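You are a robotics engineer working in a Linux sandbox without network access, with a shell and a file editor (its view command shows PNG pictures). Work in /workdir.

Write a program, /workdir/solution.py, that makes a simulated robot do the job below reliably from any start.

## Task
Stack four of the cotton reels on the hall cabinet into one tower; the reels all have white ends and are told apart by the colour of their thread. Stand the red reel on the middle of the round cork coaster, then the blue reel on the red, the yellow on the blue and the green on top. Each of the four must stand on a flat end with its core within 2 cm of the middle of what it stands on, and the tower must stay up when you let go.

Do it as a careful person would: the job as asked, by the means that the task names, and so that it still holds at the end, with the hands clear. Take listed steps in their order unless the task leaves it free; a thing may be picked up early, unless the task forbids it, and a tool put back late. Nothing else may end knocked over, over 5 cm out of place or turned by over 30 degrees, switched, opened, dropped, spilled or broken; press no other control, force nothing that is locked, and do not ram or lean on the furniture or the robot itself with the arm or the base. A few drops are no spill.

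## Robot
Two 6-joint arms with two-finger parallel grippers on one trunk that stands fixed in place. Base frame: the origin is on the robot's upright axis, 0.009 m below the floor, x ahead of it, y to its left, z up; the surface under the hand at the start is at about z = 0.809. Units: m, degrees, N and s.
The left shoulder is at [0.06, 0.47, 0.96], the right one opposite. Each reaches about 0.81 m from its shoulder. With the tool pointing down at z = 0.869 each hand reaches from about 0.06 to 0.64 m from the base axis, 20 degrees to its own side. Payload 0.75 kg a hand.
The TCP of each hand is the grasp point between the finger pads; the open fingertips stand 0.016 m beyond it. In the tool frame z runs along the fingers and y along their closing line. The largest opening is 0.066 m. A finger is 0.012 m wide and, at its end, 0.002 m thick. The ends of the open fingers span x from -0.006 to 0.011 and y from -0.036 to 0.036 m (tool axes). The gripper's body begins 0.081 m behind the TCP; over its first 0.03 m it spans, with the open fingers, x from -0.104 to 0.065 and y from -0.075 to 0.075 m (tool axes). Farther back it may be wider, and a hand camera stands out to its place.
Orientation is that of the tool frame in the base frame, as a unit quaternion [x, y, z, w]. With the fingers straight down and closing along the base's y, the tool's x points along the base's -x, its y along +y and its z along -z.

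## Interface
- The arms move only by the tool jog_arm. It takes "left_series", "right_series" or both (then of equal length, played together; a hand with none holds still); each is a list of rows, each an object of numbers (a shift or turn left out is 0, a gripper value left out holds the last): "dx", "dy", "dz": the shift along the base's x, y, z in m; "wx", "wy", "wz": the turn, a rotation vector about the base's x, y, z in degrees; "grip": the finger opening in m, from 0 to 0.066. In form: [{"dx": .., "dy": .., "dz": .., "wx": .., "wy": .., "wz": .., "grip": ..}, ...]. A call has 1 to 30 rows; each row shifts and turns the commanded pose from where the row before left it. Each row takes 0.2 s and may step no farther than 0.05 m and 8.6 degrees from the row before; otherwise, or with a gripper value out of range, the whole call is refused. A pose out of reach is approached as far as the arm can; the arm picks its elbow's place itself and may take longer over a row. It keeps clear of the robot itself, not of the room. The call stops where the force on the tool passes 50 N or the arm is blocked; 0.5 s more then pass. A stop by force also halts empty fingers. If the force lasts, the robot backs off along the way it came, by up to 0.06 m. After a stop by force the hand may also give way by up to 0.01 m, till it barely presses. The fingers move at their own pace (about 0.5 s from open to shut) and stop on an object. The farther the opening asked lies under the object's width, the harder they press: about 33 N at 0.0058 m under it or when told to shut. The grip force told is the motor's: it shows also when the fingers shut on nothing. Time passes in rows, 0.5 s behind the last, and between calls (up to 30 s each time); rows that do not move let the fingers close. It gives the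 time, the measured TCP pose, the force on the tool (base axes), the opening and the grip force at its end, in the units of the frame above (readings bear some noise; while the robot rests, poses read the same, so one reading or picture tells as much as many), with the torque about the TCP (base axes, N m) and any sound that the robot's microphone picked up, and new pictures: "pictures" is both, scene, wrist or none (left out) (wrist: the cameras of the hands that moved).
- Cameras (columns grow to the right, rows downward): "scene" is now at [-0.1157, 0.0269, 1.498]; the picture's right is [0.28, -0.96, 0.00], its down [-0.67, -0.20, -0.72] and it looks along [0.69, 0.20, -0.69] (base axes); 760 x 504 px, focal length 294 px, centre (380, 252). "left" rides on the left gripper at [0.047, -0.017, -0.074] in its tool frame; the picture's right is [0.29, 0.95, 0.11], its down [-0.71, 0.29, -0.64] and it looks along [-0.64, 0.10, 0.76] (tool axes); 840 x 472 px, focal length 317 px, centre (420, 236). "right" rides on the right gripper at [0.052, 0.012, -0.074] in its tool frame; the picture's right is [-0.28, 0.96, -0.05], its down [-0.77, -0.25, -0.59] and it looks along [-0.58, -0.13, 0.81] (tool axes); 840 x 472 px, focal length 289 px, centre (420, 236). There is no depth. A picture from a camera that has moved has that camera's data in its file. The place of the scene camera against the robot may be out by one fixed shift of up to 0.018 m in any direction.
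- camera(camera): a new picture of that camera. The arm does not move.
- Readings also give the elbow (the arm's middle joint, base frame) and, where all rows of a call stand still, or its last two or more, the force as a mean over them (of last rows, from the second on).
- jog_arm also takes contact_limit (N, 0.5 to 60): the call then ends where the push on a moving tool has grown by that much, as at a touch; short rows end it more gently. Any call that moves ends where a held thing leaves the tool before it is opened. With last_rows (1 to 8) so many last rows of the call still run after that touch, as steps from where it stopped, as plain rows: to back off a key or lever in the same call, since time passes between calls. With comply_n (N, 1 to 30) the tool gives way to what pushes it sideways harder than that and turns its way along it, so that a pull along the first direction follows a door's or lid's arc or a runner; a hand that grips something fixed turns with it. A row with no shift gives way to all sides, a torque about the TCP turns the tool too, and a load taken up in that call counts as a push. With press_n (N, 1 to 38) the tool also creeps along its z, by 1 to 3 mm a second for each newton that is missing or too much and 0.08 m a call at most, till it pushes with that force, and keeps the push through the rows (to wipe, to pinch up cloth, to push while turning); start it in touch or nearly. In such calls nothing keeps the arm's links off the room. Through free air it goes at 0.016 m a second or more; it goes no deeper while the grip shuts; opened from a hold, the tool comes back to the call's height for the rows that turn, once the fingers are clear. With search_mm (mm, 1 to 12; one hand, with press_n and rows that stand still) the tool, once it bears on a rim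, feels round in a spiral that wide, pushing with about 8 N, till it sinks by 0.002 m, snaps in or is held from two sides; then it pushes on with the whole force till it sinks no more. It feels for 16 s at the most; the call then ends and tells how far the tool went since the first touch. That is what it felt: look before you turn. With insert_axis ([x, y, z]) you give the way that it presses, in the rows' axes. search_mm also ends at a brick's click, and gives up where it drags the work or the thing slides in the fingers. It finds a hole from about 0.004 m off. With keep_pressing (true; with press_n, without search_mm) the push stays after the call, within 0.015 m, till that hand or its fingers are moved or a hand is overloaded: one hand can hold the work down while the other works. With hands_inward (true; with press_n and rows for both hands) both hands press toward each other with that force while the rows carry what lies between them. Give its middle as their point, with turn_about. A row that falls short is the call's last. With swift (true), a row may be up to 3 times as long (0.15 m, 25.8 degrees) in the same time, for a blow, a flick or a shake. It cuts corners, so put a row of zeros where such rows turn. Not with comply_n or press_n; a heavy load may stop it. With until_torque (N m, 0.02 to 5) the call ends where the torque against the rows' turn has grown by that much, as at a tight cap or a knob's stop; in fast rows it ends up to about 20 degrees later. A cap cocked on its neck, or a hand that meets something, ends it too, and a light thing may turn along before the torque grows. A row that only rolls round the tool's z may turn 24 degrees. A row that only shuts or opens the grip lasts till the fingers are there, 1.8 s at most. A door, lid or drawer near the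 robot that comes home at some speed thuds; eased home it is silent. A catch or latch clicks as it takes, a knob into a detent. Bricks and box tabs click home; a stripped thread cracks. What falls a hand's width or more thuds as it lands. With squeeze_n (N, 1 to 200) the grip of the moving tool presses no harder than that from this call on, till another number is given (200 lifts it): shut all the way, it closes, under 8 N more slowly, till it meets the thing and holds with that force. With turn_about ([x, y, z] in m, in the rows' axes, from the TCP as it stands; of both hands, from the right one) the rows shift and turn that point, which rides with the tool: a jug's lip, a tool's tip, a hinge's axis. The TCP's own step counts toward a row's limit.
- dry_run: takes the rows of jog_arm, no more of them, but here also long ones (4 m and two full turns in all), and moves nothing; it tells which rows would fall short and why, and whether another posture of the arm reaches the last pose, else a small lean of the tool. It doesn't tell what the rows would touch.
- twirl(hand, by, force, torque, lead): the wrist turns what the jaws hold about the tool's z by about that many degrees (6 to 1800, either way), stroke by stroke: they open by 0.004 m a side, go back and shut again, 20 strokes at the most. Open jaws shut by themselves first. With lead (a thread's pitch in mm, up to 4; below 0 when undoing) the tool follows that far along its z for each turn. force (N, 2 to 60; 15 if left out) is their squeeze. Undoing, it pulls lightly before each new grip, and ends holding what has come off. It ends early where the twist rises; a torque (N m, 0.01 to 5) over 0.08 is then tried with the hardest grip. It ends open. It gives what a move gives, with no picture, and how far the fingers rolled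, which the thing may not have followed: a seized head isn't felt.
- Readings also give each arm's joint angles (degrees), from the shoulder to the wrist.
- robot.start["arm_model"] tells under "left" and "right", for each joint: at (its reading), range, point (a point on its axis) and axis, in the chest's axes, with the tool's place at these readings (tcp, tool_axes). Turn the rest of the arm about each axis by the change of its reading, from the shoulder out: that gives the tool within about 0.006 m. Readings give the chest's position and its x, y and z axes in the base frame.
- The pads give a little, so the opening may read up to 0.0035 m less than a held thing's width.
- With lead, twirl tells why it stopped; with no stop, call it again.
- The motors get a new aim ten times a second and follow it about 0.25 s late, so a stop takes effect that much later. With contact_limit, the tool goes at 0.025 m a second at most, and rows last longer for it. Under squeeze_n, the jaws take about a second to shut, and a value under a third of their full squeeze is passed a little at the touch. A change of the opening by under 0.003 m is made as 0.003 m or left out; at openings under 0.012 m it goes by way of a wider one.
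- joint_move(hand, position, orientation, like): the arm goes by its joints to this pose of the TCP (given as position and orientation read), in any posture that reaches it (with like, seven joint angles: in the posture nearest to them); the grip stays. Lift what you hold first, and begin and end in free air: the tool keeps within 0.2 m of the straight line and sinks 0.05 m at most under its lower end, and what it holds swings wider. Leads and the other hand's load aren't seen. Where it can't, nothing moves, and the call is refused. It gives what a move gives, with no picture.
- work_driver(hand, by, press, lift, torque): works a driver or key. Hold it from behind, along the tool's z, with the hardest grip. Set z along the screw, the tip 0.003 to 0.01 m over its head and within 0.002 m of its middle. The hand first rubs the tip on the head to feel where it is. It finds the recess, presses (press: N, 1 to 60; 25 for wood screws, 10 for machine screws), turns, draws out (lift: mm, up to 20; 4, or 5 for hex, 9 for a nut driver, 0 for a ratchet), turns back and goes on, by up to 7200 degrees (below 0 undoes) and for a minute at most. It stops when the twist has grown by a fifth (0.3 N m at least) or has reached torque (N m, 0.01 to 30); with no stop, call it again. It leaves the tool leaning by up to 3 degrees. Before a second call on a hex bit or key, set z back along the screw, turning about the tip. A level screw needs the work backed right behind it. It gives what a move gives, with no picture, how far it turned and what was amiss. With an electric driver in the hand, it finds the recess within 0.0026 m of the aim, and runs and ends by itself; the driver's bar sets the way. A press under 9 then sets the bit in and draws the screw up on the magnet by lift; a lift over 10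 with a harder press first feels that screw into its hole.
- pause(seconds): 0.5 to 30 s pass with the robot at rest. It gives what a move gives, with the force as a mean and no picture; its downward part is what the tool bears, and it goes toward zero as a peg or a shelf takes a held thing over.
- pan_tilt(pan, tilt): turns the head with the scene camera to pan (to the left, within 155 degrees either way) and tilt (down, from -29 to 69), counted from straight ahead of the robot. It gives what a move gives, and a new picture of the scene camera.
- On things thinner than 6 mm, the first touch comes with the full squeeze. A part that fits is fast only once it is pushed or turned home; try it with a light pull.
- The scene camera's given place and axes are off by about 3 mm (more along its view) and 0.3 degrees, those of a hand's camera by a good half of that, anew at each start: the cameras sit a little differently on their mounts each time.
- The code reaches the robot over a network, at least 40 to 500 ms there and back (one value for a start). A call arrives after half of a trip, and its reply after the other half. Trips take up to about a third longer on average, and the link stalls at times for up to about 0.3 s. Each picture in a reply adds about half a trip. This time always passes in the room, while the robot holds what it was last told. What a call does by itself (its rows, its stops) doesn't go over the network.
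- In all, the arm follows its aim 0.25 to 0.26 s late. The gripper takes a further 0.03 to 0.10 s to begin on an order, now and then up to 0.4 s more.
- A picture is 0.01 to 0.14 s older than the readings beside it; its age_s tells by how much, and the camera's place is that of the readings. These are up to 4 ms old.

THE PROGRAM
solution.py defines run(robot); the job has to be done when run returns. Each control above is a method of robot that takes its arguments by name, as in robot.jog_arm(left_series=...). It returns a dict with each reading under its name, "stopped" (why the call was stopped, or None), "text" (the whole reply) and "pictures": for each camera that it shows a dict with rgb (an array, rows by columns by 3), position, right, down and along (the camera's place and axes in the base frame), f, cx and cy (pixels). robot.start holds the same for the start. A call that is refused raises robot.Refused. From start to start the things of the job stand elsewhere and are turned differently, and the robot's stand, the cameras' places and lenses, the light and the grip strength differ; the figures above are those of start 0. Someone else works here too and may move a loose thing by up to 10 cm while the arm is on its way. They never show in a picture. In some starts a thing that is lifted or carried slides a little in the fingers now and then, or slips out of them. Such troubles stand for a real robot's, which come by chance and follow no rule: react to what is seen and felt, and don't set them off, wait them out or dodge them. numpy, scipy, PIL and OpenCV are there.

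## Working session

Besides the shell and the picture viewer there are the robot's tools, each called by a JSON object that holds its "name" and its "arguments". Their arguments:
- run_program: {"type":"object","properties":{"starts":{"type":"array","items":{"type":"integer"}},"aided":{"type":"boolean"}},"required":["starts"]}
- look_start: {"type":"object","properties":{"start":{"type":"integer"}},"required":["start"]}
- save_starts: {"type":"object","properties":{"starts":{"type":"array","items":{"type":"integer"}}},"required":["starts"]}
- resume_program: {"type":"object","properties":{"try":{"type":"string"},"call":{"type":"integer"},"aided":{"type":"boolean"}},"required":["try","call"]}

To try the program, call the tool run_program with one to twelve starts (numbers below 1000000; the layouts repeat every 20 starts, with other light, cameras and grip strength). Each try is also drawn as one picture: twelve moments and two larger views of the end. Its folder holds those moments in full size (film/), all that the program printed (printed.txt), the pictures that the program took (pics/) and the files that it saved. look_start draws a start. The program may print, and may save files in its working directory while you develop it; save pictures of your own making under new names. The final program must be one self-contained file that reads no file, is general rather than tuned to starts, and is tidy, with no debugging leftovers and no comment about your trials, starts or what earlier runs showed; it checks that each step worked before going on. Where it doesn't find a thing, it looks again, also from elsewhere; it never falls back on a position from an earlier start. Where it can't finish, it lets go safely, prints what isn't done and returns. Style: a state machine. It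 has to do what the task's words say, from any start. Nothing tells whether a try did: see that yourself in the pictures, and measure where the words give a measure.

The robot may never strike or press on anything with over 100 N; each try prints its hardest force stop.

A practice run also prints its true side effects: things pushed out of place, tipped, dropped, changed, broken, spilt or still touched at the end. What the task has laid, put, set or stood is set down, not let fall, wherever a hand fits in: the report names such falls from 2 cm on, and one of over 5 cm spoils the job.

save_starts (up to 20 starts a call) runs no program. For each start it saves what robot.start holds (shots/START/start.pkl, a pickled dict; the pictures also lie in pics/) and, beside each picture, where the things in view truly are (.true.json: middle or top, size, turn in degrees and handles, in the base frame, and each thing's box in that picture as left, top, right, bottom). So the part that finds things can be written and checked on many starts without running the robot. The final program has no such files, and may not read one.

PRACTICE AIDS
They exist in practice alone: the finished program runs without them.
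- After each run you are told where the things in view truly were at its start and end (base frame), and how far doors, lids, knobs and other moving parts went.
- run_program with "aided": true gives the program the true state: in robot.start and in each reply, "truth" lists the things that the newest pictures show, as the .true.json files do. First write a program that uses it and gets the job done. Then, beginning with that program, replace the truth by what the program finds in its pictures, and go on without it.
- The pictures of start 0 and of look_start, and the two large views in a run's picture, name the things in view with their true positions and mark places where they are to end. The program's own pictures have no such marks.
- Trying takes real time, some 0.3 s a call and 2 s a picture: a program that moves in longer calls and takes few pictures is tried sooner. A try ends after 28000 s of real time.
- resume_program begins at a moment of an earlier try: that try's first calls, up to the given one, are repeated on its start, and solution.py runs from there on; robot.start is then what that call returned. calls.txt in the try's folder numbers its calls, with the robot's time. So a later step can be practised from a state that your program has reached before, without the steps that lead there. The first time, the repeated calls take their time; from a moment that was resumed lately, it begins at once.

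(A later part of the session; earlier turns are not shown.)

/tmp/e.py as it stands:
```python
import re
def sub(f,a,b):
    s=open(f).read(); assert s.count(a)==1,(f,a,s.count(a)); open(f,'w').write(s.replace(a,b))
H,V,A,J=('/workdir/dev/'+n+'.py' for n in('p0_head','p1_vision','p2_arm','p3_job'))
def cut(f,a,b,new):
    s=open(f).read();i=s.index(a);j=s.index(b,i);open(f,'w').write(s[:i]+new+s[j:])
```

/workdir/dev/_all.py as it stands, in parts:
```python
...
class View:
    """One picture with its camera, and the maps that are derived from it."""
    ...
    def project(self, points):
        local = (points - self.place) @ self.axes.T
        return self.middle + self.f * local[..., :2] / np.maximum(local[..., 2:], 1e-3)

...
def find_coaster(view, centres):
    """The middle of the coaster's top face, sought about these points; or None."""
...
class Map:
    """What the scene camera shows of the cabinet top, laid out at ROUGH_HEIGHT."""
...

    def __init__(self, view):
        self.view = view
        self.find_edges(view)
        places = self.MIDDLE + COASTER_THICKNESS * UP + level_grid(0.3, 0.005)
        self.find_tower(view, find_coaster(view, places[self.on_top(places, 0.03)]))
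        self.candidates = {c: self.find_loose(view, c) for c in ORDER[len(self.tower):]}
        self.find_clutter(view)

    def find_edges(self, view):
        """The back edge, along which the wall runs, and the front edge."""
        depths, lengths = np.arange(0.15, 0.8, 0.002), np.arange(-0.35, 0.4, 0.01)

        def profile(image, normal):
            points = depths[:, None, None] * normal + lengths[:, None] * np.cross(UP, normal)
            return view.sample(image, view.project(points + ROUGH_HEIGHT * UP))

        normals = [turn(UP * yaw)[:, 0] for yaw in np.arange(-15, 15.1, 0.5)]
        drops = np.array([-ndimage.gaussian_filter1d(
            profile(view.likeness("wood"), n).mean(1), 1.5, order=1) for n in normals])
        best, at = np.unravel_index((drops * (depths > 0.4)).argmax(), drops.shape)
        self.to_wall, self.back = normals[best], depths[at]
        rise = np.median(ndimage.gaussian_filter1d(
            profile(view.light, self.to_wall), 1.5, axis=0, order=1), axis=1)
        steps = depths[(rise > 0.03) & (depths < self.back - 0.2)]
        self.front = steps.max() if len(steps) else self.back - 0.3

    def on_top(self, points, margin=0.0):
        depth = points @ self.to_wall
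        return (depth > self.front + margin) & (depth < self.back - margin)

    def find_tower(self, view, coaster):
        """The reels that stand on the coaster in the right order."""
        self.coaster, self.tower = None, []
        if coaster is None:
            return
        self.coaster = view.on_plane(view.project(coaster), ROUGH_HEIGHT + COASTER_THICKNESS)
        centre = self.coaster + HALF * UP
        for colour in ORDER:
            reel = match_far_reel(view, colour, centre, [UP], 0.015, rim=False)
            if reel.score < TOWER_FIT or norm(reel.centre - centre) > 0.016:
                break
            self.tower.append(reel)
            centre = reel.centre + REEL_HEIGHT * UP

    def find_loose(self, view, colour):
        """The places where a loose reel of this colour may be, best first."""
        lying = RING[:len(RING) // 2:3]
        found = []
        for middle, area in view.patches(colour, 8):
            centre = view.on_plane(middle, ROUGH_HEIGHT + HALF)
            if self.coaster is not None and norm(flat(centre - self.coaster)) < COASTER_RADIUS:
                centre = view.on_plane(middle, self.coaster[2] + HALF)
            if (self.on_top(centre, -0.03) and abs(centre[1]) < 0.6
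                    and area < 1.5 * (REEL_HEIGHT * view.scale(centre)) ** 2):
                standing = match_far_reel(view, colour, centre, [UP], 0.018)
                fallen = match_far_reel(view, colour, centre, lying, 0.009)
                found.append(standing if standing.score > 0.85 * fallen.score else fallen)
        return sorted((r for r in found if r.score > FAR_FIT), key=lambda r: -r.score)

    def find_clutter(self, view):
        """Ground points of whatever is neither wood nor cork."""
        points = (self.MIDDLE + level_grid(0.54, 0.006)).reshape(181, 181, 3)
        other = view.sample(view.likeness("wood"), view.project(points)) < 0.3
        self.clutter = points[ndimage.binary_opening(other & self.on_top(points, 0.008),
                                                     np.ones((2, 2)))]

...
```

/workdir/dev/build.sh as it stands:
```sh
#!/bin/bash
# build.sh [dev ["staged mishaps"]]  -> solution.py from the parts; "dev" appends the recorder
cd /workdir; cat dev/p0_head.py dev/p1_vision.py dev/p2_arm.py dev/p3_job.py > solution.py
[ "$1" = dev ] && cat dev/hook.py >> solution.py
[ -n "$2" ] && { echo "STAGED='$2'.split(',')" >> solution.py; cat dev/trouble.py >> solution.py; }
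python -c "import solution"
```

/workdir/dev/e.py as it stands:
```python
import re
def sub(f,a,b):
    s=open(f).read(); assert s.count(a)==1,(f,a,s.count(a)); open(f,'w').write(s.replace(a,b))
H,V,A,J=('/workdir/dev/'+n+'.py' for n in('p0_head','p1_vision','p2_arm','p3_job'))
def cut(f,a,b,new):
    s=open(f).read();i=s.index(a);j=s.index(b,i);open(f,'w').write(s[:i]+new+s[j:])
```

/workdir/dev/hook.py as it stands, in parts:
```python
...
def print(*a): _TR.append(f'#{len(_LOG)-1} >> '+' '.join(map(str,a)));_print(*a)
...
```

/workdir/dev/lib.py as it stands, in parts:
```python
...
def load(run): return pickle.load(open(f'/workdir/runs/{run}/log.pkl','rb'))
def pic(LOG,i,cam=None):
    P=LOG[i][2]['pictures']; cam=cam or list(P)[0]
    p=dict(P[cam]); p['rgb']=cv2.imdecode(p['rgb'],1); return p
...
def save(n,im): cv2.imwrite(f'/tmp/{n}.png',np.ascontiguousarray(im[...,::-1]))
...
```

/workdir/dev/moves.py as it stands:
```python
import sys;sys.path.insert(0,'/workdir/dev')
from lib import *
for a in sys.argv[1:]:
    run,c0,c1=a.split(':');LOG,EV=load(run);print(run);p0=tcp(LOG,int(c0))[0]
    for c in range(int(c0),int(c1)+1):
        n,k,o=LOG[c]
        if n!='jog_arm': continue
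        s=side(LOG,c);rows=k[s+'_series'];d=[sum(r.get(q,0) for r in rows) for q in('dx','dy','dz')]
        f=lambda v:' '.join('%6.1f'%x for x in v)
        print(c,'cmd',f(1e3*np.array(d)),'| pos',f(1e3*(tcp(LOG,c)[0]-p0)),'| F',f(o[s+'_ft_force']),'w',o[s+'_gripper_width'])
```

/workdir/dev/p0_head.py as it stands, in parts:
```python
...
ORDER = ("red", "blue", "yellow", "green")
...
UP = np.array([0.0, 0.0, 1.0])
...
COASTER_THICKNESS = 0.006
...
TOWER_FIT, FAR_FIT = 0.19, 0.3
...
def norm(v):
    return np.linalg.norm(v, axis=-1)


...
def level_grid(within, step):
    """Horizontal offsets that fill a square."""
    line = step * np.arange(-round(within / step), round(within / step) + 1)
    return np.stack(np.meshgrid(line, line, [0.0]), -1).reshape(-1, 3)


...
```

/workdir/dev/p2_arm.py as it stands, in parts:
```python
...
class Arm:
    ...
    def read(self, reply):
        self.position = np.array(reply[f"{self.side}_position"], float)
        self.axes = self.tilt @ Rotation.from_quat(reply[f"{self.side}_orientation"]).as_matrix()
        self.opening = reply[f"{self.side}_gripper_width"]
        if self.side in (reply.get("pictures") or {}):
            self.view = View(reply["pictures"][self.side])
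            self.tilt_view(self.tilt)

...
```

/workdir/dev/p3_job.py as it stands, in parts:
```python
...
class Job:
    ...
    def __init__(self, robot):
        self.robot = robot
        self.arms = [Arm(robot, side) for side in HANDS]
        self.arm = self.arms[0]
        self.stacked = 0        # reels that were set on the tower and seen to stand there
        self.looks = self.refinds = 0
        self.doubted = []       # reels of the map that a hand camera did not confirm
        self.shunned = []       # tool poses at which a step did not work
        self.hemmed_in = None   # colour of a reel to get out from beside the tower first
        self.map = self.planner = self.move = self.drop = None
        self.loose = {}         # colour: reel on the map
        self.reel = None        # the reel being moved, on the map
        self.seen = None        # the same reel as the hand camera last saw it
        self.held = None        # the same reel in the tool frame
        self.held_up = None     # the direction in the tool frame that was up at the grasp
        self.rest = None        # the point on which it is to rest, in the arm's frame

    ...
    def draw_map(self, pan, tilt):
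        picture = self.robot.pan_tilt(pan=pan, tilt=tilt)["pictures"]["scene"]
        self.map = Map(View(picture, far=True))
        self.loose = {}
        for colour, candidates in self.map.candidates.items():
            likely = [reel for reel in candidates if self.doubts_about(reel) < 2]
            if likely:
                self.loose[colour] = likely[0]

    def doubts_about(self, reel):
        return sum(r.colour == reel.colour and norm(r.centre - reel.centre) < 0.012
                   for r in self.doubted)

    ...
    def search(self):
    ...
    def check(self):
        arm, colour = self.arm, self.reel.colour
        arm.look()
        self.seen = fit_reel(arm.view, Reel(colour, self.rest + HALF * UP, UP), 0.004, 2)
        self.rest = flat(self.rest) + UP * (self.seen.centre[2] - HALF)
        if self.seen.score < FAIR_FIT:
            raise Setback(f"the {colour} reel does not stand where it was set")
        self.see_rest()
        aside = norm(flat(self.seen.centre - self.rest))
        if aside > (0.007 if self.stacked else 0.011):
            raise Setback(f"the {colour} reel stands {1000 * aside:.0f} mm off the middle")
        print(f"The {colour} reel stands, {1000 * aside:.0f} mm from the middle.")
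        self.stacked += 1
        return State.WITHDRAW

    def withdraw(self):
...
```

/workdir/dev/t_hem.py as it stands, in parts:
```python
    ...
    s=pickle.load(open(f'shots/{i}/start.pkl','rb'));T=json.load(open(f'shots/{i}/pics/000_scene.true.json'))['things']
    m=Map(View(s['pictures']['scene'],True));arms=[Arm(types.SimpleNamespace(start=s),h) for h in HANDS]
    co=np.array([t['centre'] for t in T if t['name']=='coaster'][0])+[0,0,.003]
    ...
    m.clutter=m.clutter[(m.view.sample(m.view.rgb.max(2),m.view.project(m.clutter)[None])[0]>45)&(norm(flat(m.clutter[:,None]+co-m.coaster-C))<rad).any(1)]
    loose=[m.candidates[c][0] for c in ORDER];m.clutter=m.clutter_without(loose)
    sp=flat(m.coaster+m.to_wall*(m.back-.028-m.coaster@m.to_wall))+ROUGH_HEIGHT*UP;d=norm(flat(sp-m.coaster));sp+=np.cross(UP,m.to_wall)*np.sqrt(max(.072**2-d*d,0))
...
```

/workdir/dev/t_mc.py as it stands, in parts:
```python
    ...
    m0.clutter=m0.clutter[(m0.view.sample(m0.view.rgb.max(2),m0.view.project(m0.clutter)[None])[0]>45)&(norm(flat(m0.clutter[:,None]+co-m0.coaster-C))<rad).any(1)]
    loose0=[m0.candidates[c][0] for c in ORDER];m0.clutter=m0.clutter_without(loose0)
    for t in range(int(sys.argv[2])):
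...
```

```bash
cd /workdir && grep -v "see_" runs/023_start304/trace.txt | sed -n '/MAKE_ROOM/,$p' | cut -c1-175 | head -60; grep -v see_ runs/023_start304/trace.txt | grep -n -B4 -m1 "not where" | cut -c1-175; grep -B4 -A6 "has moved" runs/023_start317/trace.txt | cut -c1-250
```

```text
53-#136 touch_down: lead -10.7
54-#139 release: WITHDRAW
55-#143 draw_map: coaster [444.2 17.0 806.0] tower [0.65, 0.52, 0.19] green [521.1 12.5 815.0] s0.46 lean 0.0
56-#143 plan: SIGHT yellow left pitch 25 swivel 15 open 0.066 cost 0.2 tower False stand True
57:#147 >> SIGHT: the yellow reel is not where the map has it
#22 touch_down: lead -4.1
#25 release: WITHDRAW
#29 draw_map: coaster [440.0 23.3 806.0] tower [] red [300.5 -127.2 815.0] s0.58 lean 0.0; blue [378.5 -86.2 815.0] s0.57 lean 0.0; yellow [323.5 161.4 815.0] s0.68 lean 0.0; green [518.6 8.1 815.0] s0.55 lean 0.0
#29 plan: SIGHT green left pitch 45 swivel 15 open 0.066 cost 1.7 tower False stand True
#31 >> SIGHT: the green reel has moved
#33 recover: WITHDRAW
#37 draw_map: coaster [439.8 23.1 806.0] tower [] red [300.4 -127.7 815.0] s0.58 lean 0.0; blue [378.9 -86.3 815.0] s0.57 lean 0.0; yellow [323.4 160.9 815.0] s0.67 lean 0.0; green [518.6 8.1 815.0] s0.55 lean 0.0
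#37 plan: SIGHT green left pitch 45 swivel 15 open 0.066 cost 1.7 tower False stand True
#39 sight: PLAN green [542.2 12.9 816.8] s0.58 lean 0.0 offset [23.5 4.8 1.8] tilt 3.4 err [13.2 -2.1 -3.2] tilt 0
#39 plan: SIGHT green left pitch 45 swivel 30 open 0.066 cost 1.8 tower False stand True
#41 sight: GRASP green [541.6 16.3 820.1] s0.54 lean 0.0 offset [22.9 8.2 5.1] tilt 3.0 err [12.6 1.3 0.1] tilt 0
```

```bash
cd /workdir && grep "draw_map" runs/023_start304/trace.txt | cut -c1-200; python - <<'E'
import sys;sys.path.insert(0,'dev')
from lib import *
LOG,EV=load('023_start304')
ims=[]
for c in [c for c,(n,k,o) in enumerate(LOG) if n=='pan_tilt'][3:9]:
    p=pic(LOG,c);v=View(p,True);q=v.project(np.array([.46,.02,.85])).astype(int)
    im=cv2.resize(p['rgb'][q[1]-35:q[1]+35,q[0]-35:q[0]+35],None,fx=6,fy=6,interpolation=cv2.INTER_CUBIC);cv2.putText(im,str(c),(5,20),0,.7,(255,0,0),2);ims.append(im)
save('a',np.vstack([np.hstack(ims[:3]),np.hstack(ims[3:])]))
E
```

```text
#4 draw_map: coaster [444.5 16.9 806.0] tower [] red [325.4 -153.2 815.0] s0.72 lean 0.0; blue [457.8 -99.9 815.0] s0.66 lean 0.0; yellow [336.5 134.7 815.0] s0.79 lean 0.0; green [417.5 179.1 815.0] 
#28 draw_map: coaster [444.4 16.7 806.0] tower [] red [325.2 -153.3 815.0] s0.72 lean 0.0; blue [459.0 -99.8 815.0] s0.67 lean 0.0; yellow [336.3 135.2 815.0] s0.79 lean 0.0; green [521.5 11.5 815.0] 
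#55 draw_map: coaster [444.8 16.9 806.0] tower [0.68] blue [457.8 -99.7 815.0] s0.68 lean 0.0; yellow [336.3 135.0 815.0] s0.80 lean 0.0; green [521.3 11.7 815.0] s0.59 lean 0.0
#82 draw_map: coaster [444.4 16.8 806.0] tower [0.64, 0.51] yellow [337.5 135.3 815.0] s0.79 lean 0.0; green [521.8 11.9 815.0] s0.51 lean 0.0
#108 draw_map: coaster [444.3 16.9 806.0] tower [0.64, 0.46, 0.71] 
#111 draw_map: coaster [444.0 15.8 806.0] tower [0.68, 0.48, 0.78] 
#114 draw_map: coaster [444.5 17.9 806.0] tower [0.68, 0.43, 0.77] green [522.8 11.8 815.0] s0.32 lean 0.0
#117 draw_map: coaster [444.1 16.9 806.0] tower [0.64, 0.46, 0.73] 
#143 draw_map: coaster [444.2 17.0 806.0] tower [0.65, 0.52, 0.19] green [521.1 12.5 815.0] s0.46 lean 0.0
#152 draw_map: coaster [444.2 17.0 806.0] tower [0.65, 0.51, 0.2] green [521.0 11.9 815.0] s0.48 lean 0.0
#161 draw_map: coaster [444.2 16.9 806.0] tower [0.65, 0.51, 0.2] green [521.0 13.0 815.0] s0.46 lean 0.0
#170 draw_map: coaster [444.2 17.0 806.0] tower [0.66, 0.51, 0.19] green [521.0 11.9 815.0] s0.47 lean 0.0
#179 draw_map: coaster [444.1 17.0 806.0] tower [0.65, 0.52, 0.2] green [521.2 11.9 815.0] s0.47 lean 0.0
#188 draw_map: coaster [444.2 17.1 806.0] tower [0.65, 0.52, 0.2] green [520.9 13.1 815.0] s0.48 lean 0.0
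#197 draw_map: coaster [444.1 17.0 806.0] tower [0.64, 0.52, 0.2] green [521.5 11.5 815.0] s0.47 lean 0.0
#206 draw_map: coaster [444.2 17.1 806.0] tower [0.64, 0.52, 0.2] green [521.1 12.8 815.0] s0.47 lean 0.0
#215 draw_map: coaster [444.2 17.0 806.0] tower [0.65, 0.51] yellow [309.7 -37.1 815.0] s0.74 lean 0.0; green [521.2 11.9 815.0] s0.47 lean 0.0
#241 draw_map: coaster [444.9 17.0 806.0] tower [0.69] blue [336.5 105.4 815.0] s0.63 lean 0.0; yellow [309.5 -37.0 815.0] s0.74 lean 0.0; green [521.1 11.4 815.0] s0.56 lean 0.0
#268 draw_map: coaster [444.6 17.0 806.0] tower [0.68] blue [336.5 105.7 815.0] s0.63 lean 0.0; yellow [309.8 -36.9 815.0] s0.75 lean 0.0; green [382.0 -124.4 815.0] s0.56 lean 0.0
#292 draw_map: coaster [444.1 16.7 806.0] tower [0.63, 0.55] yellow [309.5 -37.0 815.0] s0.74 lean 0.0; green [381.8 -124.5 815.0] s0.56 lean 0.0
#319 draw_map: coaster [444.2 16.9 806.0] tower [0.66, 0.49, 0.77] green [382.2 -124.1 815.0] s0.56 lean 0.0
#342 draw_map: coaster [444.1 16.9 806.0] tower [0.65, 0.5, 0.52, 0.49] 
```

View /tmp/a.png

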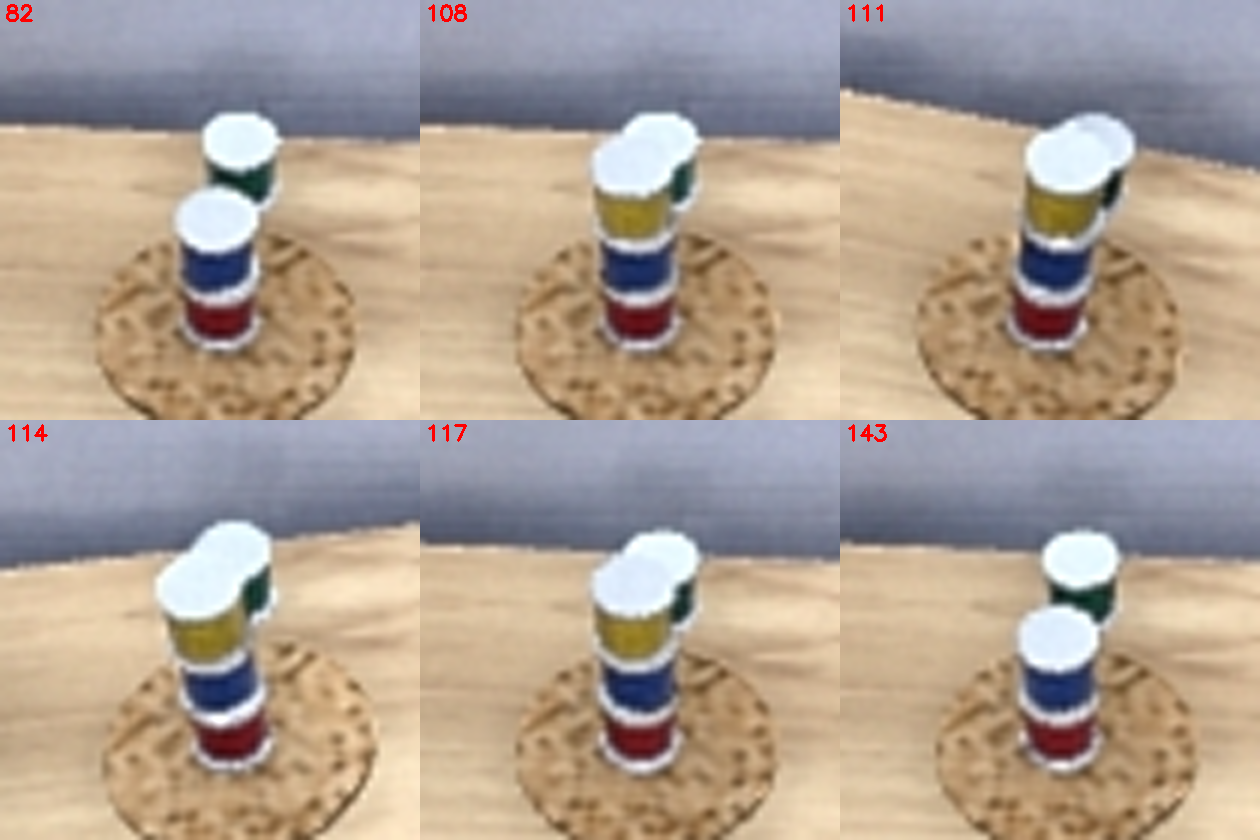

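```bash
cd /workdir && python - <<'E'
import re,glob
L=[]
for f in sorted(glob.glob('runs/01[1-9]*/trace.txt')+glob.glob('runs/02*/trace.txt')):
    for l in open(f):
        m=re.search(r'tower \[([^\]]+)\]',l)
        if m: L+=[(float(s),k,f[5:-10],l.split()[0]) for k,s in enumerate(m[1].split(','))]
L.sort();print(len(L));print(L[:30])
E
cat > /tmp/ed10.py <<'E'
from e import *
cut(V,'''    def __init__(self, view):
        self.view = view
        self.find_edges''','''    def find_edges''','''    def __init__(self, view, believed):
        """believed(reel) is false for a match that a closer look has already refuted."""
        self.view, self.believed = view, believed
        self.find_edges(view)
        places = self.MIDDLE + COASTER_THICKNESS * UP + level_grid(0.3, 0.005)
        self.find_tower(view, find_coaster(view, places[self.on_top(places, 0.03)]))
        found = [self.find_loose(view, colour) for colour in ORDER[len(self.tower):]]
        self.loose = {reel.colour: reel for reel in found if reel is not None}
        self.find_clutter(view)

''')
sub(V,'''            if reel.score < TOWER_FIT or norm(reel.centre - centre) > 0.016:
''','''            fits = reel.score > TOWER_FIT and norm(reel.centre - centre) < 0.016
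            if not fits or not self.believed(reel):
''')
sub(V,'''"""The places where a loose reel of this colour may be, best first."""''','''"""The best match for a loose reel of this colour, or None."""''')
sub(V,'''        return sorted((r for r in found if r.score > FAR_FIT), key=lambda r: -r.score)
''','''        return max((reel for reel in found if reel.score > FAR_FIT and self.believed(reel)),
                   key=lambda reel: reel.score, default=None)
''')
cut(J,'''        self.map = Map(View(picture, far=True))''','''    def doubts_about''','''        self.map = Map(View(picture, far=True), lambda reel: self.doubts_about(reel) < 2)

''')
sub(J,'''        self.loose = {}         # colour: reel on the map
''','')
sub(J,'''        self.stacked += 1
''','''        self.stacked += 1
        self.doubted = [reel for reel in self.doubted if reel.colour != colour]
''')
for f in (J,'/workdir/dev/hook.py','/workdir/dev/trouble.py'):
    s=open(f).read();open(f,'w').write(re.sub(r'\b(self|s)\.loose',r'\1.map.loose',s))
import glob
for f in ('t_plan','t_mc','t_hem'):
    f=f'/workdir/dev/{f}.py';s=open(f).read();open(f,'w').write(s.replace("['scene'],True))","['scene'],True),lambda r:True)").replace('m.candidates[c][0]','m.loose[c]').replace('m0.candidates[c][0]','m0.loose[c]'))
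E
cd /tmp && python ed10.py && cd /workdir && grep -n "loose" dev/p3_job.py
```

```text
1211
[(0.19, 2, '023_start304', '#143'), (0.19, 2, '023_start304', '#170'), (0.2, 2, '023_start304', '#152'), (0.2, 2, '023_start304', '#161'), (0.2, 2, '023_start304', '#179'), (0.2, 2, '023_start304', '#188'), (0.2, 2, '023_start304', '#197'), (0.2, 2, '023_start304', '#206'), (0.31, 1, '023_start309', '#120'), (0.31, 1, '023_start309', '#135'), (0.32, 1, '023_start309', '#123'), (0.35, 1, '018_start301', '#100'), (0.35, 1, '018_start301', '#117'), (0.35, 1, '018_start301', '#140'), (0.35, 3, '011_start41', '#120'), (0.37, 1, '019_start309', '#120'), (0.37, 1, '023_start309', '#126'), (0.37, 2, '020_start303', '#334'), (0.38, 1, '011_start41', '#120'), (0.38, 1, '011_start41', '#94'), (0.38, 1, '019_start309', '#92'), (0.39, 1, '018_start309', '#161'), (0.39, 1, '018_start309', '#200'), (0.4, 1, '017_start301', '#190'), (0.4, 1, '018_start309', '#181'), (0.4, 2, '021_start403', '#112'), (0.41, 1, '023_start301', '#190'), (0.41, 1, '023_start317', '#322'), (0.42, 1, '023_start301', '#217'), (0.43, 1, '018_start309', '#87')]
83:        if count <= self.stacked and count < len(ORDER) and ORDER[count] not in self.map.loose:
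113:                    self.map.loose[reel.colour] = reel.moved(-arm.offset)
126:        in_the_way = [reel for reel in self.map.loose.values()
132:        elif self.hemmed_in in self.map.loose:
133:            self.reel = self.map.loose[self.hemmed_in]
135:            self.reel = self.map.loose[ORDER[self.stacked]]
139:        reels = self.map.tower[:storeys] + list(self.map.loose.values())
156:        for storeys in reversed(range(self.stacked if self.reel.colour in self.map.loose else 0)):
```

```bash
cd /workdir && dev/build.sh dev "hem green,stale red,late blue,belief yellow"
```

```text
(no output)
```

{"name": "run_program", "arguments": {"starts": [304,313,307], "aided": true}}

```text
start 304: the program ran to its end; ended at 693 s after 311 calls; force stops 0; side effects: none; picture: runs/024_start304/film.png
truly, at the start (base frame, m): cotton reel middle [0.328, -0.138, 0.823], turned 12.0 degrees; coaster middle [0.447, 0.031, 0.811], turned -38.0 degrees; cotton reel middle [0.46, -0.084, 0.823], turned 87.0 degrees; cotton reel middle [0.338, 0.148, 0.823], turned 42.0 degrees; cotton reel middle [0.418, 0.191, 0.823], turned -9.0 degrees; key bowl middle [0.382, -0.307, 0.823], turned 63.0 degrees; cotton reel middle [0.327, 0.254, 0.823], turned 87.0 degrees; meter key middle [0.295, 0.337, 0.817], turned 106.0 degrees; jar lid middle [0.512, 0.467, 0.899], turned 11.0 degrees; top hall cabinet drawer middle [0.338, 0.033, 0.643], slid to 0.0 (shut 0.0, open 0.208); preserve jar middle [0.512, 0.467, 0.85], turned 11.0 degrees
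truly, at the end (base frame, m): cotton reel middle [0.444, 0.032, 0.829], turned 27.0 degrees; coaster middle [0.447, 0.031, 0.811], turned -38.0 degrees; cotton reel middle [0.447, 0.032, 0.859], turned 81.0 degrees; cotton reel middle [0.447, 0.033, 0.889], turned 56.0 degrees; cotton reel middle [0.448, 0.033, 0.919], turned 100.0 degrees; cotton reel middle [0.327, 0.254, 0.823], turned 87.0 degrees; meter key middle [0.295, 0.337, 0.817], turned 106.0 degrees; key bowl middle [0.382, -0.307, 0.823], turned 63.0 degrees; jar lid middle [0.512, 0.467, 0.899], turned 11.0 degrees; preserve jar middle [0.512, 0.467, 0.85], turned 11.0 degrees; room thermostat dial middle [0.513, -0.426, 1.338], turned to 60.0 degrees (shut 0.0, open 240.0)
truly, parts that move: top hall cabinet drawer slides from 0 (shut) to 208 (open) mm: 0 at the start, 0 to 0 on the way, 0 at the end; room thermostat dial turns from 0 (shut) to 240 (open) degrees: 60 at the start, 60 to 60 on the way, 60 at the end; right hall cabinet door turns from 0 (shut) to 108 (open) degrees: 0 at the start, 0 to 0 on the way, 0 at the end
SIGHT: the red reel has moved
The red reel stands, 1 mm from the middle.
GRASP: the blue reel is no longer seen where it was
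The blue reel stands, 2 mm from the middle.
The yellow reel stands, 0 mm from the middle.
SIGHT: the yellow reel is not where the map has it
The blue reel stands, 4 mm from the middle.
The yellow reel stands, 1 mm from the middle.
The green reel stands, 2 mm from the middle.
Done: the tower stands on the coaster, red, blue, yellow, green.

start 313: the program ran to its end; ended at 2461 s after 1186 calls; force stops 1, the hardest at 50 N; side effects: full can tipped; full can was pushed out of place; picture: runs/024_start313/film.png
truly, at the start (base frame, m): cotton reel middle [0.314, -0.064, 0.821], turned 47.0 degrees; coaster middle [0.478, 0.086, 0.809], turned 154.0 degrees; cotton reel middle [0.511, -0.036, 0.821], turned 80.0 degrees; cotton reel middle [0.348, 0.111, 0.821], turned 74.0 degrees; cotton reel middle [0.495, 0.289, 0.821], turned -105.0 degrees; key bowl middle [0.42, -0.149, 0.821], turned 115.0 degrees; cotton reel middle [0.358, 0.317, 0.821], turned 93.0 degrees; meter key middle [0.321, 0.404, 0.815], turned 84.0 degrees; ginger beer can middle [0.519, 0.452, 0.863], turned 36.0 degrees; top hall cabinet drawer middle [0.392, 0.098, 0.642], slid to 0.0 (shut 0.0, open 0.208)
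truly, at the end (base frame, m): cotton reel middle [0.478, 0.085, 0.827], turned 70.0 degrees; coaster middle [0.478, 0.086, 0.809], turned 154.0 degrees; cotton reel middle [0.478, 0.082, 0.857], turned 100.0 degrees; cotton reel middle [0.364, 0.025, 0.821], turned 35.0 degrees; cotton reel middle [0.586, 0.084, 0.821], turned -12.0 degrees; cotton reel middle [0.358, 0.317, 0.821], turned 93.0 degrees; meter key middle [0.321, 0.404, 0.815], turned 84.0 degrees; ginger beer can middle [0.542, 0.486, 0.839], turned -7.0 degrees; key bowl middle [0.42, -0.149, 0.821], turned 115.0 degrees; room thermostat dial middle [0.614, -0.341, 1.336], turned to 60.0 degrees (shut 0.0, open 240.0)
truly, parts that move: top hall cabinet drawer slides from 0 (shut) to 208 (open) mm: 0 at the start, 0 to 0 on the way, 0 at the end; room thermostat dial turns from 0 (shut) to 240 (open) degrees: 60 at the start, 60 to 60 on the way, 60 at the end; right hall cabinet door turns from 0 (shut) to 108 (open) degrees: 0 at the start, 0 to 0 on the way, 0 at the end; middle hall cabinet drawer slides from 0 (shut) to 208 (open) mm: 0 at the start, 0 to 0 on the way, 0 at the end
GRASP: the left arm was stopped: stopped in row 5 (left hand): the force on the tool passed its limit at 50 N (the readings are from after the stop); the commanded pose is now the measured one
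SIGHT: the red reel has moved
The red reel stands, 2 mm from the middle.
GRASP: the blue reel is no longer seen where it was
The blue reel stands, 4 mm from the middle.
The yellow reel stands, 2 mm from the middle.
SIGHT: the green reel is not where the map has it
SIGHT: the green reel is not where the map has it
SIGHT: the green reel has moved
SIGHT: the green reel is not where the map has it
Not done: not stacked are yellow, green.

start 307: the program ran to its end; ended at 605 s after 306 calls; force stops 0; side effects: none; picture: runs/024_start307/film.png
truly, at the start (base frame, m): cotton reel middle [0.384, -0.11, 0.817], turned -85.0 degrees; coaster middle [0.476, 0.043, 0.805], turned -39.0 degrees; cotton reel middle [0.514, -0.062, 0.817], turned 87.0 degrees; cotton reel middle [0.352, 0.095, 0.817], turned 96.0 degrees; cotton reel middle [0.533, 0.172, 0.817], turned 36.0 degrees; key bowl middle [0.412, -0.262, 0.817], turned 76.0 degrees; cotton reel middle [0.37, 0.263, 0.817], turned 90.0 degrees; meter key middle [0.333, 0.409, 0.811], turned 110.0 degrees; paperback middle [0.534, 0.446, 0.882], turned 55.0 degrees; top hall cabinet drawer middle [0.392, 0.043, 0.638], slid to 0.0 (shut 0.0, open 0.208)
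truly, at the end (base frame, m): cotton reel middle [0.479, 0.043, 0.823], turned -70.0 degrees; coaster middle [0.476, 0.043, 0.805], turned -39.0 degrees; cotton reel middle [0.478, 0.043, 0.853], turned 96.0 degrees; cotton reel middle [0.48, 0.039, 0.883], turned 106.0 degrees; cotton reel middle [0.478, 0.041, 0.913], turned 23.0 degrees; cotton reel middle [0.37, 0.263, 0.817], turned 90.0 degrees; meter key middle [0.333, 0.409, 0.811], turned 110.0 degrees; key bowl middle [0.412, -0.262, 0.817], turned 76.0 degrees; paperback middle [0.534, 0.446, 0.882], turned 55.0 degrees; room thermostat dial middle [0.589, -0.407, 1.332], turned to 60.0 degrees (shut 0.0, open 240.0)
truly, parts that move: top hall cabinet drawer slides from 0 (shut) to 208 (open) mm: 0 at the start, 0 to 0 on the way, 0 at the end; room thermostat dial turns from 0 (shut) to 240 (open) degrees: 60 at the start, 60 to 60 on the way, 60 at the end; right hall cabinet door turns from 0 (shut) to 108 (open) degrees: 0 at the start, 0 to 0 on the way, 0 at the end
SIGHT: the red reel has moved
The red reel stands, 3 mm from the middle.
GRASP: the blue reel is no longer seen where it was
The blue reel stands, 1 mm from the middle.
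The yellow reel stands, 1 mm from the middle.
The blue reel stands, 1 mm from the middle.
The yellow reel stands, 4 mm from the middle.
The green reel stands, 2 mm from the middle.
Done: the tower stands on the coaster, red, blue, yellow, green.
```

```bash
cd /workdir && head -40 runs/024_start313/trace.txt | cut -c1-260; python dev/moves.py 024_start313:4:16; head -20 runs/024_start313/calls.txt | cut -c1-200
```

```text
#4 draw_map: coaster [472.7 81.5 806.0] tower [] red [309.6 -68.1 815.0] s0.81 lean 0.0; blue [507.7 -41.3 815.0] s0.77 lean 0.0; yellow [344.5 108.0 815.0] s0.78 lean 0.0; green [492.8 286.4 815.0] s0.78 lean 0.0
#4 plan: SIGHT green left pitch 45 swivel -60 open 0.066 cost 2.9 tower False stand True
#6 sight: PLAN green [508.5 290.8 817.2] s0.50 lean 0.0 offset [15.7 4.4 2.2] tilt 5.3 err [13.5 1.8 -3.8] tilt 0
#6 plan: SIGHT green left pitch 45 swivel -60 open 0.066 cost 2.9 tower False stand True
#7 sight: GRASP green [508.2 290.5 817.8] s0.56 lean 0.0 offset [15.4 4.1 2.8] tilt 5.3 err [13.2 1.5 -3.2] tilt 0
#8 >> GRASP: the left arm was stopped: stopped in row 5 (left hand): the force on the tool passed its limit at 50 N (the readings are from after the stop); the commanded pose is now the measured one
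#10 recover: WITHDRAW
#14 draw_map: coaster [472.9 81.4 806.0] tower [] red [309.6 -68.0 815.0] s0.81 lean 0.0; blue [507.7 -39.9 815.0] s0.77 lean 0.0; yellow [344.9 108.2 815.0] s0.77 lean 0.0; green [493.2 286.1 815.0] s0.79 lean 0.0
#14 plan: SIGHT green left pitch 45 swivel -60 open 0.066 cost 2.9 tower False stand True
#16 sight: GRASP green [508.5 289.8 818.8] s0.58 lean 0.0 offset [15.4 3.7 3.8] tilt 4.9 err [13.5 0.8 -2.2] tilt 0
#17 see_standing: tool [-18.9 5.6 49.4] s0.56 lean 0.0 lead 4 err [12.8 -1.7 1.3] tilt 0
#18 see_standing: tool [2.2 2.2 25.9] s0.54 lean 1.0 lead 7 err [9.2 0.1 3.5] tilt 0
#19 see_standing: tool [0.9 2.8 11.4] s0.50 lean 1.3 lead 8 err [8.6 0.2 3.7] tilt 0
#20 see_standing: tool [8.0 -1.0 6.5] s0.56 lean 1.3 lead 9 err [7.9 0.4 4.4] tilt 0
#21 grasp: LIFT
#22 see_held: tool [8.3 0.6 4.9] s0.60 lean 2.3 w 0.0244 lead 25 err [6.6 1.1 5.9] tilt 1
#24 carry: PUT_DOWN pitch 45 swivel 45 open 0.066 cost 3.2 rest-goal [0.0 0.0 0.0]
#37 touch_down: lead -2.6
#40 release: WITHDRAW
#44 draw_map: coaster [472.9 81.4 806.0] tower [] red [309.6 -68.0 815.0] s0.81 lean 0.0; blue [507.6 -39.7 815.0] s0.78 lean 0.0; yellow [344.9 108.2 815.0] s0.79 lean 0.0; green [584.1 79.5 815.0] s0.69 lean 0.0
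***** hemmed
#44 ***** staged stale red
shift [46.0 -22.5 0.0]
#44 plan: SIGHT red left pitch 35 swivel 0 open 0.066 cost 4.1 tower True stand True
#46 >> SIGHT: the red reel has moved
#48 recover: WITHDRAW
#52 draw_map: coaster [472.9 81.4 806.0] tower [] red [309.6 -68.0 815.0] s0.81 lean 0.0; blue [507.6 -39.7 815.0] s0.78 lean 0.0; yellow [345.0 108.2 815.0] s0.78 lean 0.0; green [584.1 79.5 815.0] s0.69 lean 0.0
#52 plan: SIGHT red left pitch 30 swivel -0 open 0.066 cost 0.0 tower True stand True
#54 sight: GRASP red [321.4 -61.8 820.5] s0.69 lean 0.0 offset [11.8 6.2 5.5] tilt 5.3 err [7.4 2.2 -0.5] tilt 0
#55 see_standing: tool [-3.6 -1.8 59.7] s0.75 lean 0.0 lead -1 err [6.8 -0.3 1.5] tilt 0
#56 see_standing: tool [4.9 -0.2 33.4] s0.74 lean 0.7 lead -0 err [5.4 -0.9 2.7] tilt 0
#57 see_standing: tool [5.4 -0.5 18.6] s0.83 lean 1.0 lead -1 err [5.4 -1.6 3.2] tilt 0
#58 see_standing: tool [5.0 -0.4 9.3] s0.84 lean 1.1 lead -0 err [5.2 -1.9 3.3] tilt 0
#59 grasp: LIFT
#60 see_held: tool [6.9 1.2 10.0] s0.76 lean 1.8 w 0.0256 lead 23 err [5.1 -2.5 3.2] tilt 4
#63 see_held: tool [7.0 0.8 10.2] s0.71 lean 1.2 w 0.0256 lead -4 err [5.2 -0.2 1.4] tilt 2
#63 seek_rest: True [-2.9 4.2 -0.6] err [3.8 5.8 2.7] tilt 0
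#63 carry: STACK pitch 29 swivel 0 open 0.066 cost 0.0 rest-goal [-2.9 4.2 -0.6]
#64 see_held: tool [6.9 1.0 10.1] s0.80 lean 0.9 w 0.0256 lead -1 err [6.0 0.7 1.1] tilt 1
#64 see_rest: True miss [2.5 -8.2 -19.8] err [4.5 2.5 1.3] tilt 0
024_start313
5 cmd  116.7   68.6 -136.7 | pos  175.9  719.9 -138.8 | F  -12.7   -3.2    2.1 w 0.0659
6 cmd    4.2   -0.4  -22.0 | pos  185.2  718.9 -142.0 | F  -10.9   -0.6   18.1 w 0.0654
7 cmd   10.5    5.1  -16.6 | pos  201.0  720.5 -139.3 | F  -22.4   -4.9   34.3 w 0.065
8 cmd    1.0  -49.5  -43.4 | pos  209.2  695.3 -140.0 | F   -1.2   -1.9    1.4 w 0.066
9 cmd    0.0    0.0    0.0 | pos  209.5  696.2 -139.9 | F   -1.1   -2.1    0.6 w 0.066
10 cmd    0.0    0.0    0.0 | pos  209.5  696.2 -139.9 | F    0.2   -3.0    0.9 w 0.066
11 cmd    1.7   -0.4   51.9 | pos  208.5  697.5 -100.9 | F   -1.3   -0.5   -9.0 w 0.066
12 cmd    0.1   -0.0   54.0 | pos  210.8  697.7  -47.6 | F   -0.3   -0.5   -8.5 w 0.066
13 cmd -146.7  -47.5   30.1 | pos   65.2  650.8   -6.2 | F   -0.3    1.0   -7.3 w 0.066
15 cmd  131.1   72.4 -141.9 | pos  195.1  721.4 -134.1 | F  -15.0   -3.5    8.9 w 0.0653
16 cmd    0.8    2.0  -23.9 | pos  204.4  720.6 -139.0 | F    5.4    1.5   27.6 w 0.065
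1 2.4 s jog_arm
2 3.5 s jog_arm
3 6.2 s jog_arm
4 7.6 s pan_tilt
5 13.4 s jog_arm
6 15.1 s jog_arm
7 19.2 s jog_arm
8 21.3 s jog_arm
9 22.3 s jog_arm
10 23.7 s jog_arm
11 25.2 s jog_arm
12 26.9 s jog_arm
13 31.0 s jog_arm
14 32.2 s pan_tilt
15 38.0 s jog_arm
16 39.7 s jog_arm
17 42.8 s jog_arm
18 45.4 s jog_arm
19 47.5 s jog_arm
20 49.5 s jog_arm
```

```bash
cd /workdir && grep -v "see_" runs/024_start313/trace.txt | sed -n '/yellow reel stands/,$p' | cut -c1-190 | head -70
```

```text
#145 >> The yellow reel stands, 2 mm from the middle.
#149 draw_map: coaster [472.7 81.6 806.0] tower [0.7, 0.63, 0.82, 0.35] 
#149 plan: SIGHT green left pitch 30 swivel 15 open 0.066 cost 0.2 tower True stand True
#153 >> SIGHT: the green reel is not where the map has it
#155 recover: WITHDRAW
#158 draw_map: coaster [472.7 81.6 806.0] tower [0.71, 0.63, 0.83, 0.34] 
#158 plan: SIGHT green left pitch 30 swivel 15 open 0.066 cost 0.2 tower True stand True
#162 >> SIGHT: the green reel is not where the map has it
#164 recover: WITHDRAW
#167 draw_map: coaster [472.5 81.7 806.0] tower [0.7, 0.62, 0.83] green [583.7 79.6 815.0] s0.64 lean 0.0
#168 draw_map: coaster [472.7 81.6 806.0] tower [0.71, 0.61, 0.83] green [583.3 79.9 815.0] s0.63 lean 0.0
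#168 plan: SIGHT yellow left pitch 30 swivel 0 open 0.066 cost 0.4 tower False stand True
#170 sight: GRASP yellow [480.9 85.7 887.8] s0.59 lean 0.0 offset [8.2 7.0 6.8] tilt 4.1 err [4.9 2.7 0.8] tilt 0
#175 grasp: LIFT
#178 carry: PUT_DOWN pitch 31 swivel -30 open 0.066 cost 0.4 rest-goal [0.0 0.0 0.0]
#185 touch_down: lead -12.1
#188 release: WITHDRAW
#192 draw_map: coaster [472.6 81.7 806.0] tower [0.7, 0.68] yellow [356.7 24.5 815.0] s0.77 lean 0.0; green [582.6 79.5 815.0] s0.68 lean 0.0
#192 plan: SIGHT green left pitch 45 swivel 45 open 0.066 cost 7.3 tower False stand True
#194 sight: PLAN green [589.7 96.1 810.4] s0.55 lean 0.0 offset [7.1 16.5 -4.6] tilt 4.5 err [3.7 12.1 -10.6] tilt 0
#194 plan: SIGHT green left pitch 45 swivel 45 open 0.066 cost 7.2 tower False stand True
#195 >> SIGHT: the green reel has moved
#197 recover: WITHDRAW
#201 draw_map: coaster [472.7 81.6 806.0] tower [0.7, 0.69] yellow [356.6 26.0 815.0] s0.77 lean 0.0; green [583.9 79.2 815.0] s0.69 lean 0.0
#201 plan: SIGHT green left pitch 45 swivel 45 open 0.066 cost 7.0 tower False stand True
#203 sight: PLAN green [642.8 105.7 776.2] s0.49 lean 83.7 offset [58.9 26.5 -38.8] tilt 4.5 err [56.8 21.7 -44.8] tilt 0
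#203 plan: SIGHT green left pitch 40 swivel 45 open 0.066 cost 9.2 tower False stand False
#208 >> SIGHT: the green reel is not where the map has it
#210 recover: WITHDRAW
#214 draw_map: coaster [472.7 81.6 806.0] tower [0.7, 0.68] yellow [356.8 24.7 815.0] s0.78 lean 0.0
#214 plan: SIGHT yellow right pitch 30 swivel 0 open 0.066 cost 0.1 tower False stand True
#216 sight: PLAN yellow [359.5 37.7 817.7] s0.75 lean 0.0 offset [2.7 13.0 2.7] tilt 3.0 err [-2.5 8.7 -3.3] tilt 0
#216 plan: SIGHT yellow right pitch 30 swivel 0 open 0.066 cost 0.1 tower False stand True
#217 sight: GRASP yellow [359.0 36.9 818.0] s0.69 lean 0.0 offset [2.2 12.2 3.0] tilt 3.1 err [-3.0 7.9 -3.0] tilt 0
#222 grasp: LIFT
#224 carry: PUT_DOWN pitch 30 swivel -0 open 0.066 cost 0.2 rest-goal [0.0 -0.0 0.0]
#233 touch_down: lead -10.3
#236 release: WITHDRAW
#240 draw_map: coaster [472.7 81.6 806.0] tower [0.69, 0.69] yellow [359.4 23.6 815.0] s0.81 lean 0.0
#240 plan: SIGHT yellow right pitch 30 swivel -15 open 0.066 cost 0.1 tower False stand True
#242 sight: GRASP yellow [364.0 35.2 818.6] s0.72 lean 0.0 offset [4.5 11.6 3.6] tilt 2.3 err [-0.0 8.2 -2.4] tilt 0
#247 grasp: LIFT
#249 carry: PUT_DOWN pitch 31 swivel -15 open 0.066 cost 0.2 rest-goal [0.0 0.0 0.0]
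#257 touch_down: lead -8.6
#260 release: WITHDRAW
#264 draw_map: coaster [472.7 81.5 806.0] tower [0.7, 0.69] yellow [360.7 20.7 815.0] s0.77 lean 0.0
#264 plan: SIGHT yellow right pitch 30 swivel 0 open 0.066 cost 0.2 tower False stand True
#266 sight: GRASP yellow [362.6 32.7 818.5] s0.67 lean 0.0 offset [1.9 11.9 3.5] tilt 2.6 err [-2.4 7.7 -2.5] tilt 0
#271 grasp: LIFT
#273 carry: PUT_DOWN pitch 30 swivel -0 open 0.066 cost 0.2 rest-goal [0.0 0.0 0.0]
#281 touch_down: lead -8.1
#284 release: WITHDRAW
#288 draw_map: coaster [472.7 81.5 806.0] tower [0.68, 0.69] yellow [358.9 23.9 815.0] s0.78 lean 0.0
#288 plan: SIGHT yellow right pitch 30 swivel -15 open 0.066 cost 0.2 tower False stand True
#290 sight: GRASP yellow [362.1 35.8 818.2] s0.70 lean 0.0 offset [3.2 11.9 3.2] tilt 3.3 err [-0.9 9.8 -2.8] tilt 0
#295 grasp: LIFT
#297 carry: PUT_DOWN pitch 30 swivel -15 open 0.066 cost 0.3 rest-goal [0.0 0.0 0.0]
#306 touch_down: lead -9.2
#309 release: WITHDRAW
#313 draw_map: coaster [472.7 81.5 806.0] tower [0.7, 0.69] yellow [359.5 22.2 815.0] s0.80 lean 0.0
#313 plan: SIGHT yellow right pitch 30 swivel -15 open 0.066 cost 0.1 tower False stand True
#315 sight: GRASP yellow [363.6 33.1 818.1] s0.70 lean 0.0 offset [4.1 10.9 3.1] tilt 2.5 err [-0.4 7.1 -2.9] tilt 0
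#320 grasp: LIFT
#322 carry: PUT_DOWN pitch 31 swivel -15 open 0.066 cost 0.2 rest-goal [0.0 0.0 0.0]
#330 touch_down: lead -8.3
#333 release: WITHDRAW
#337 draw_map: coaster [472.7 81.5 806.0] tower [0.69, 0.69] yellow [362.5 21.8 815.0] s0.81 lean 0.0
#337 plan: SIGHT yellow right pitch 30 swivel 0 open 0.066 cost 0.2 tower False stand True
#339 sight: GRASP yellow [362.9 33.1 818.0] s0.69 lean 0.0 offset [0.4 11.2 3.0] tilt 3.3 err [-3.1 8.1 -3.0] tilt 0
#344 grasp: LIFT
```

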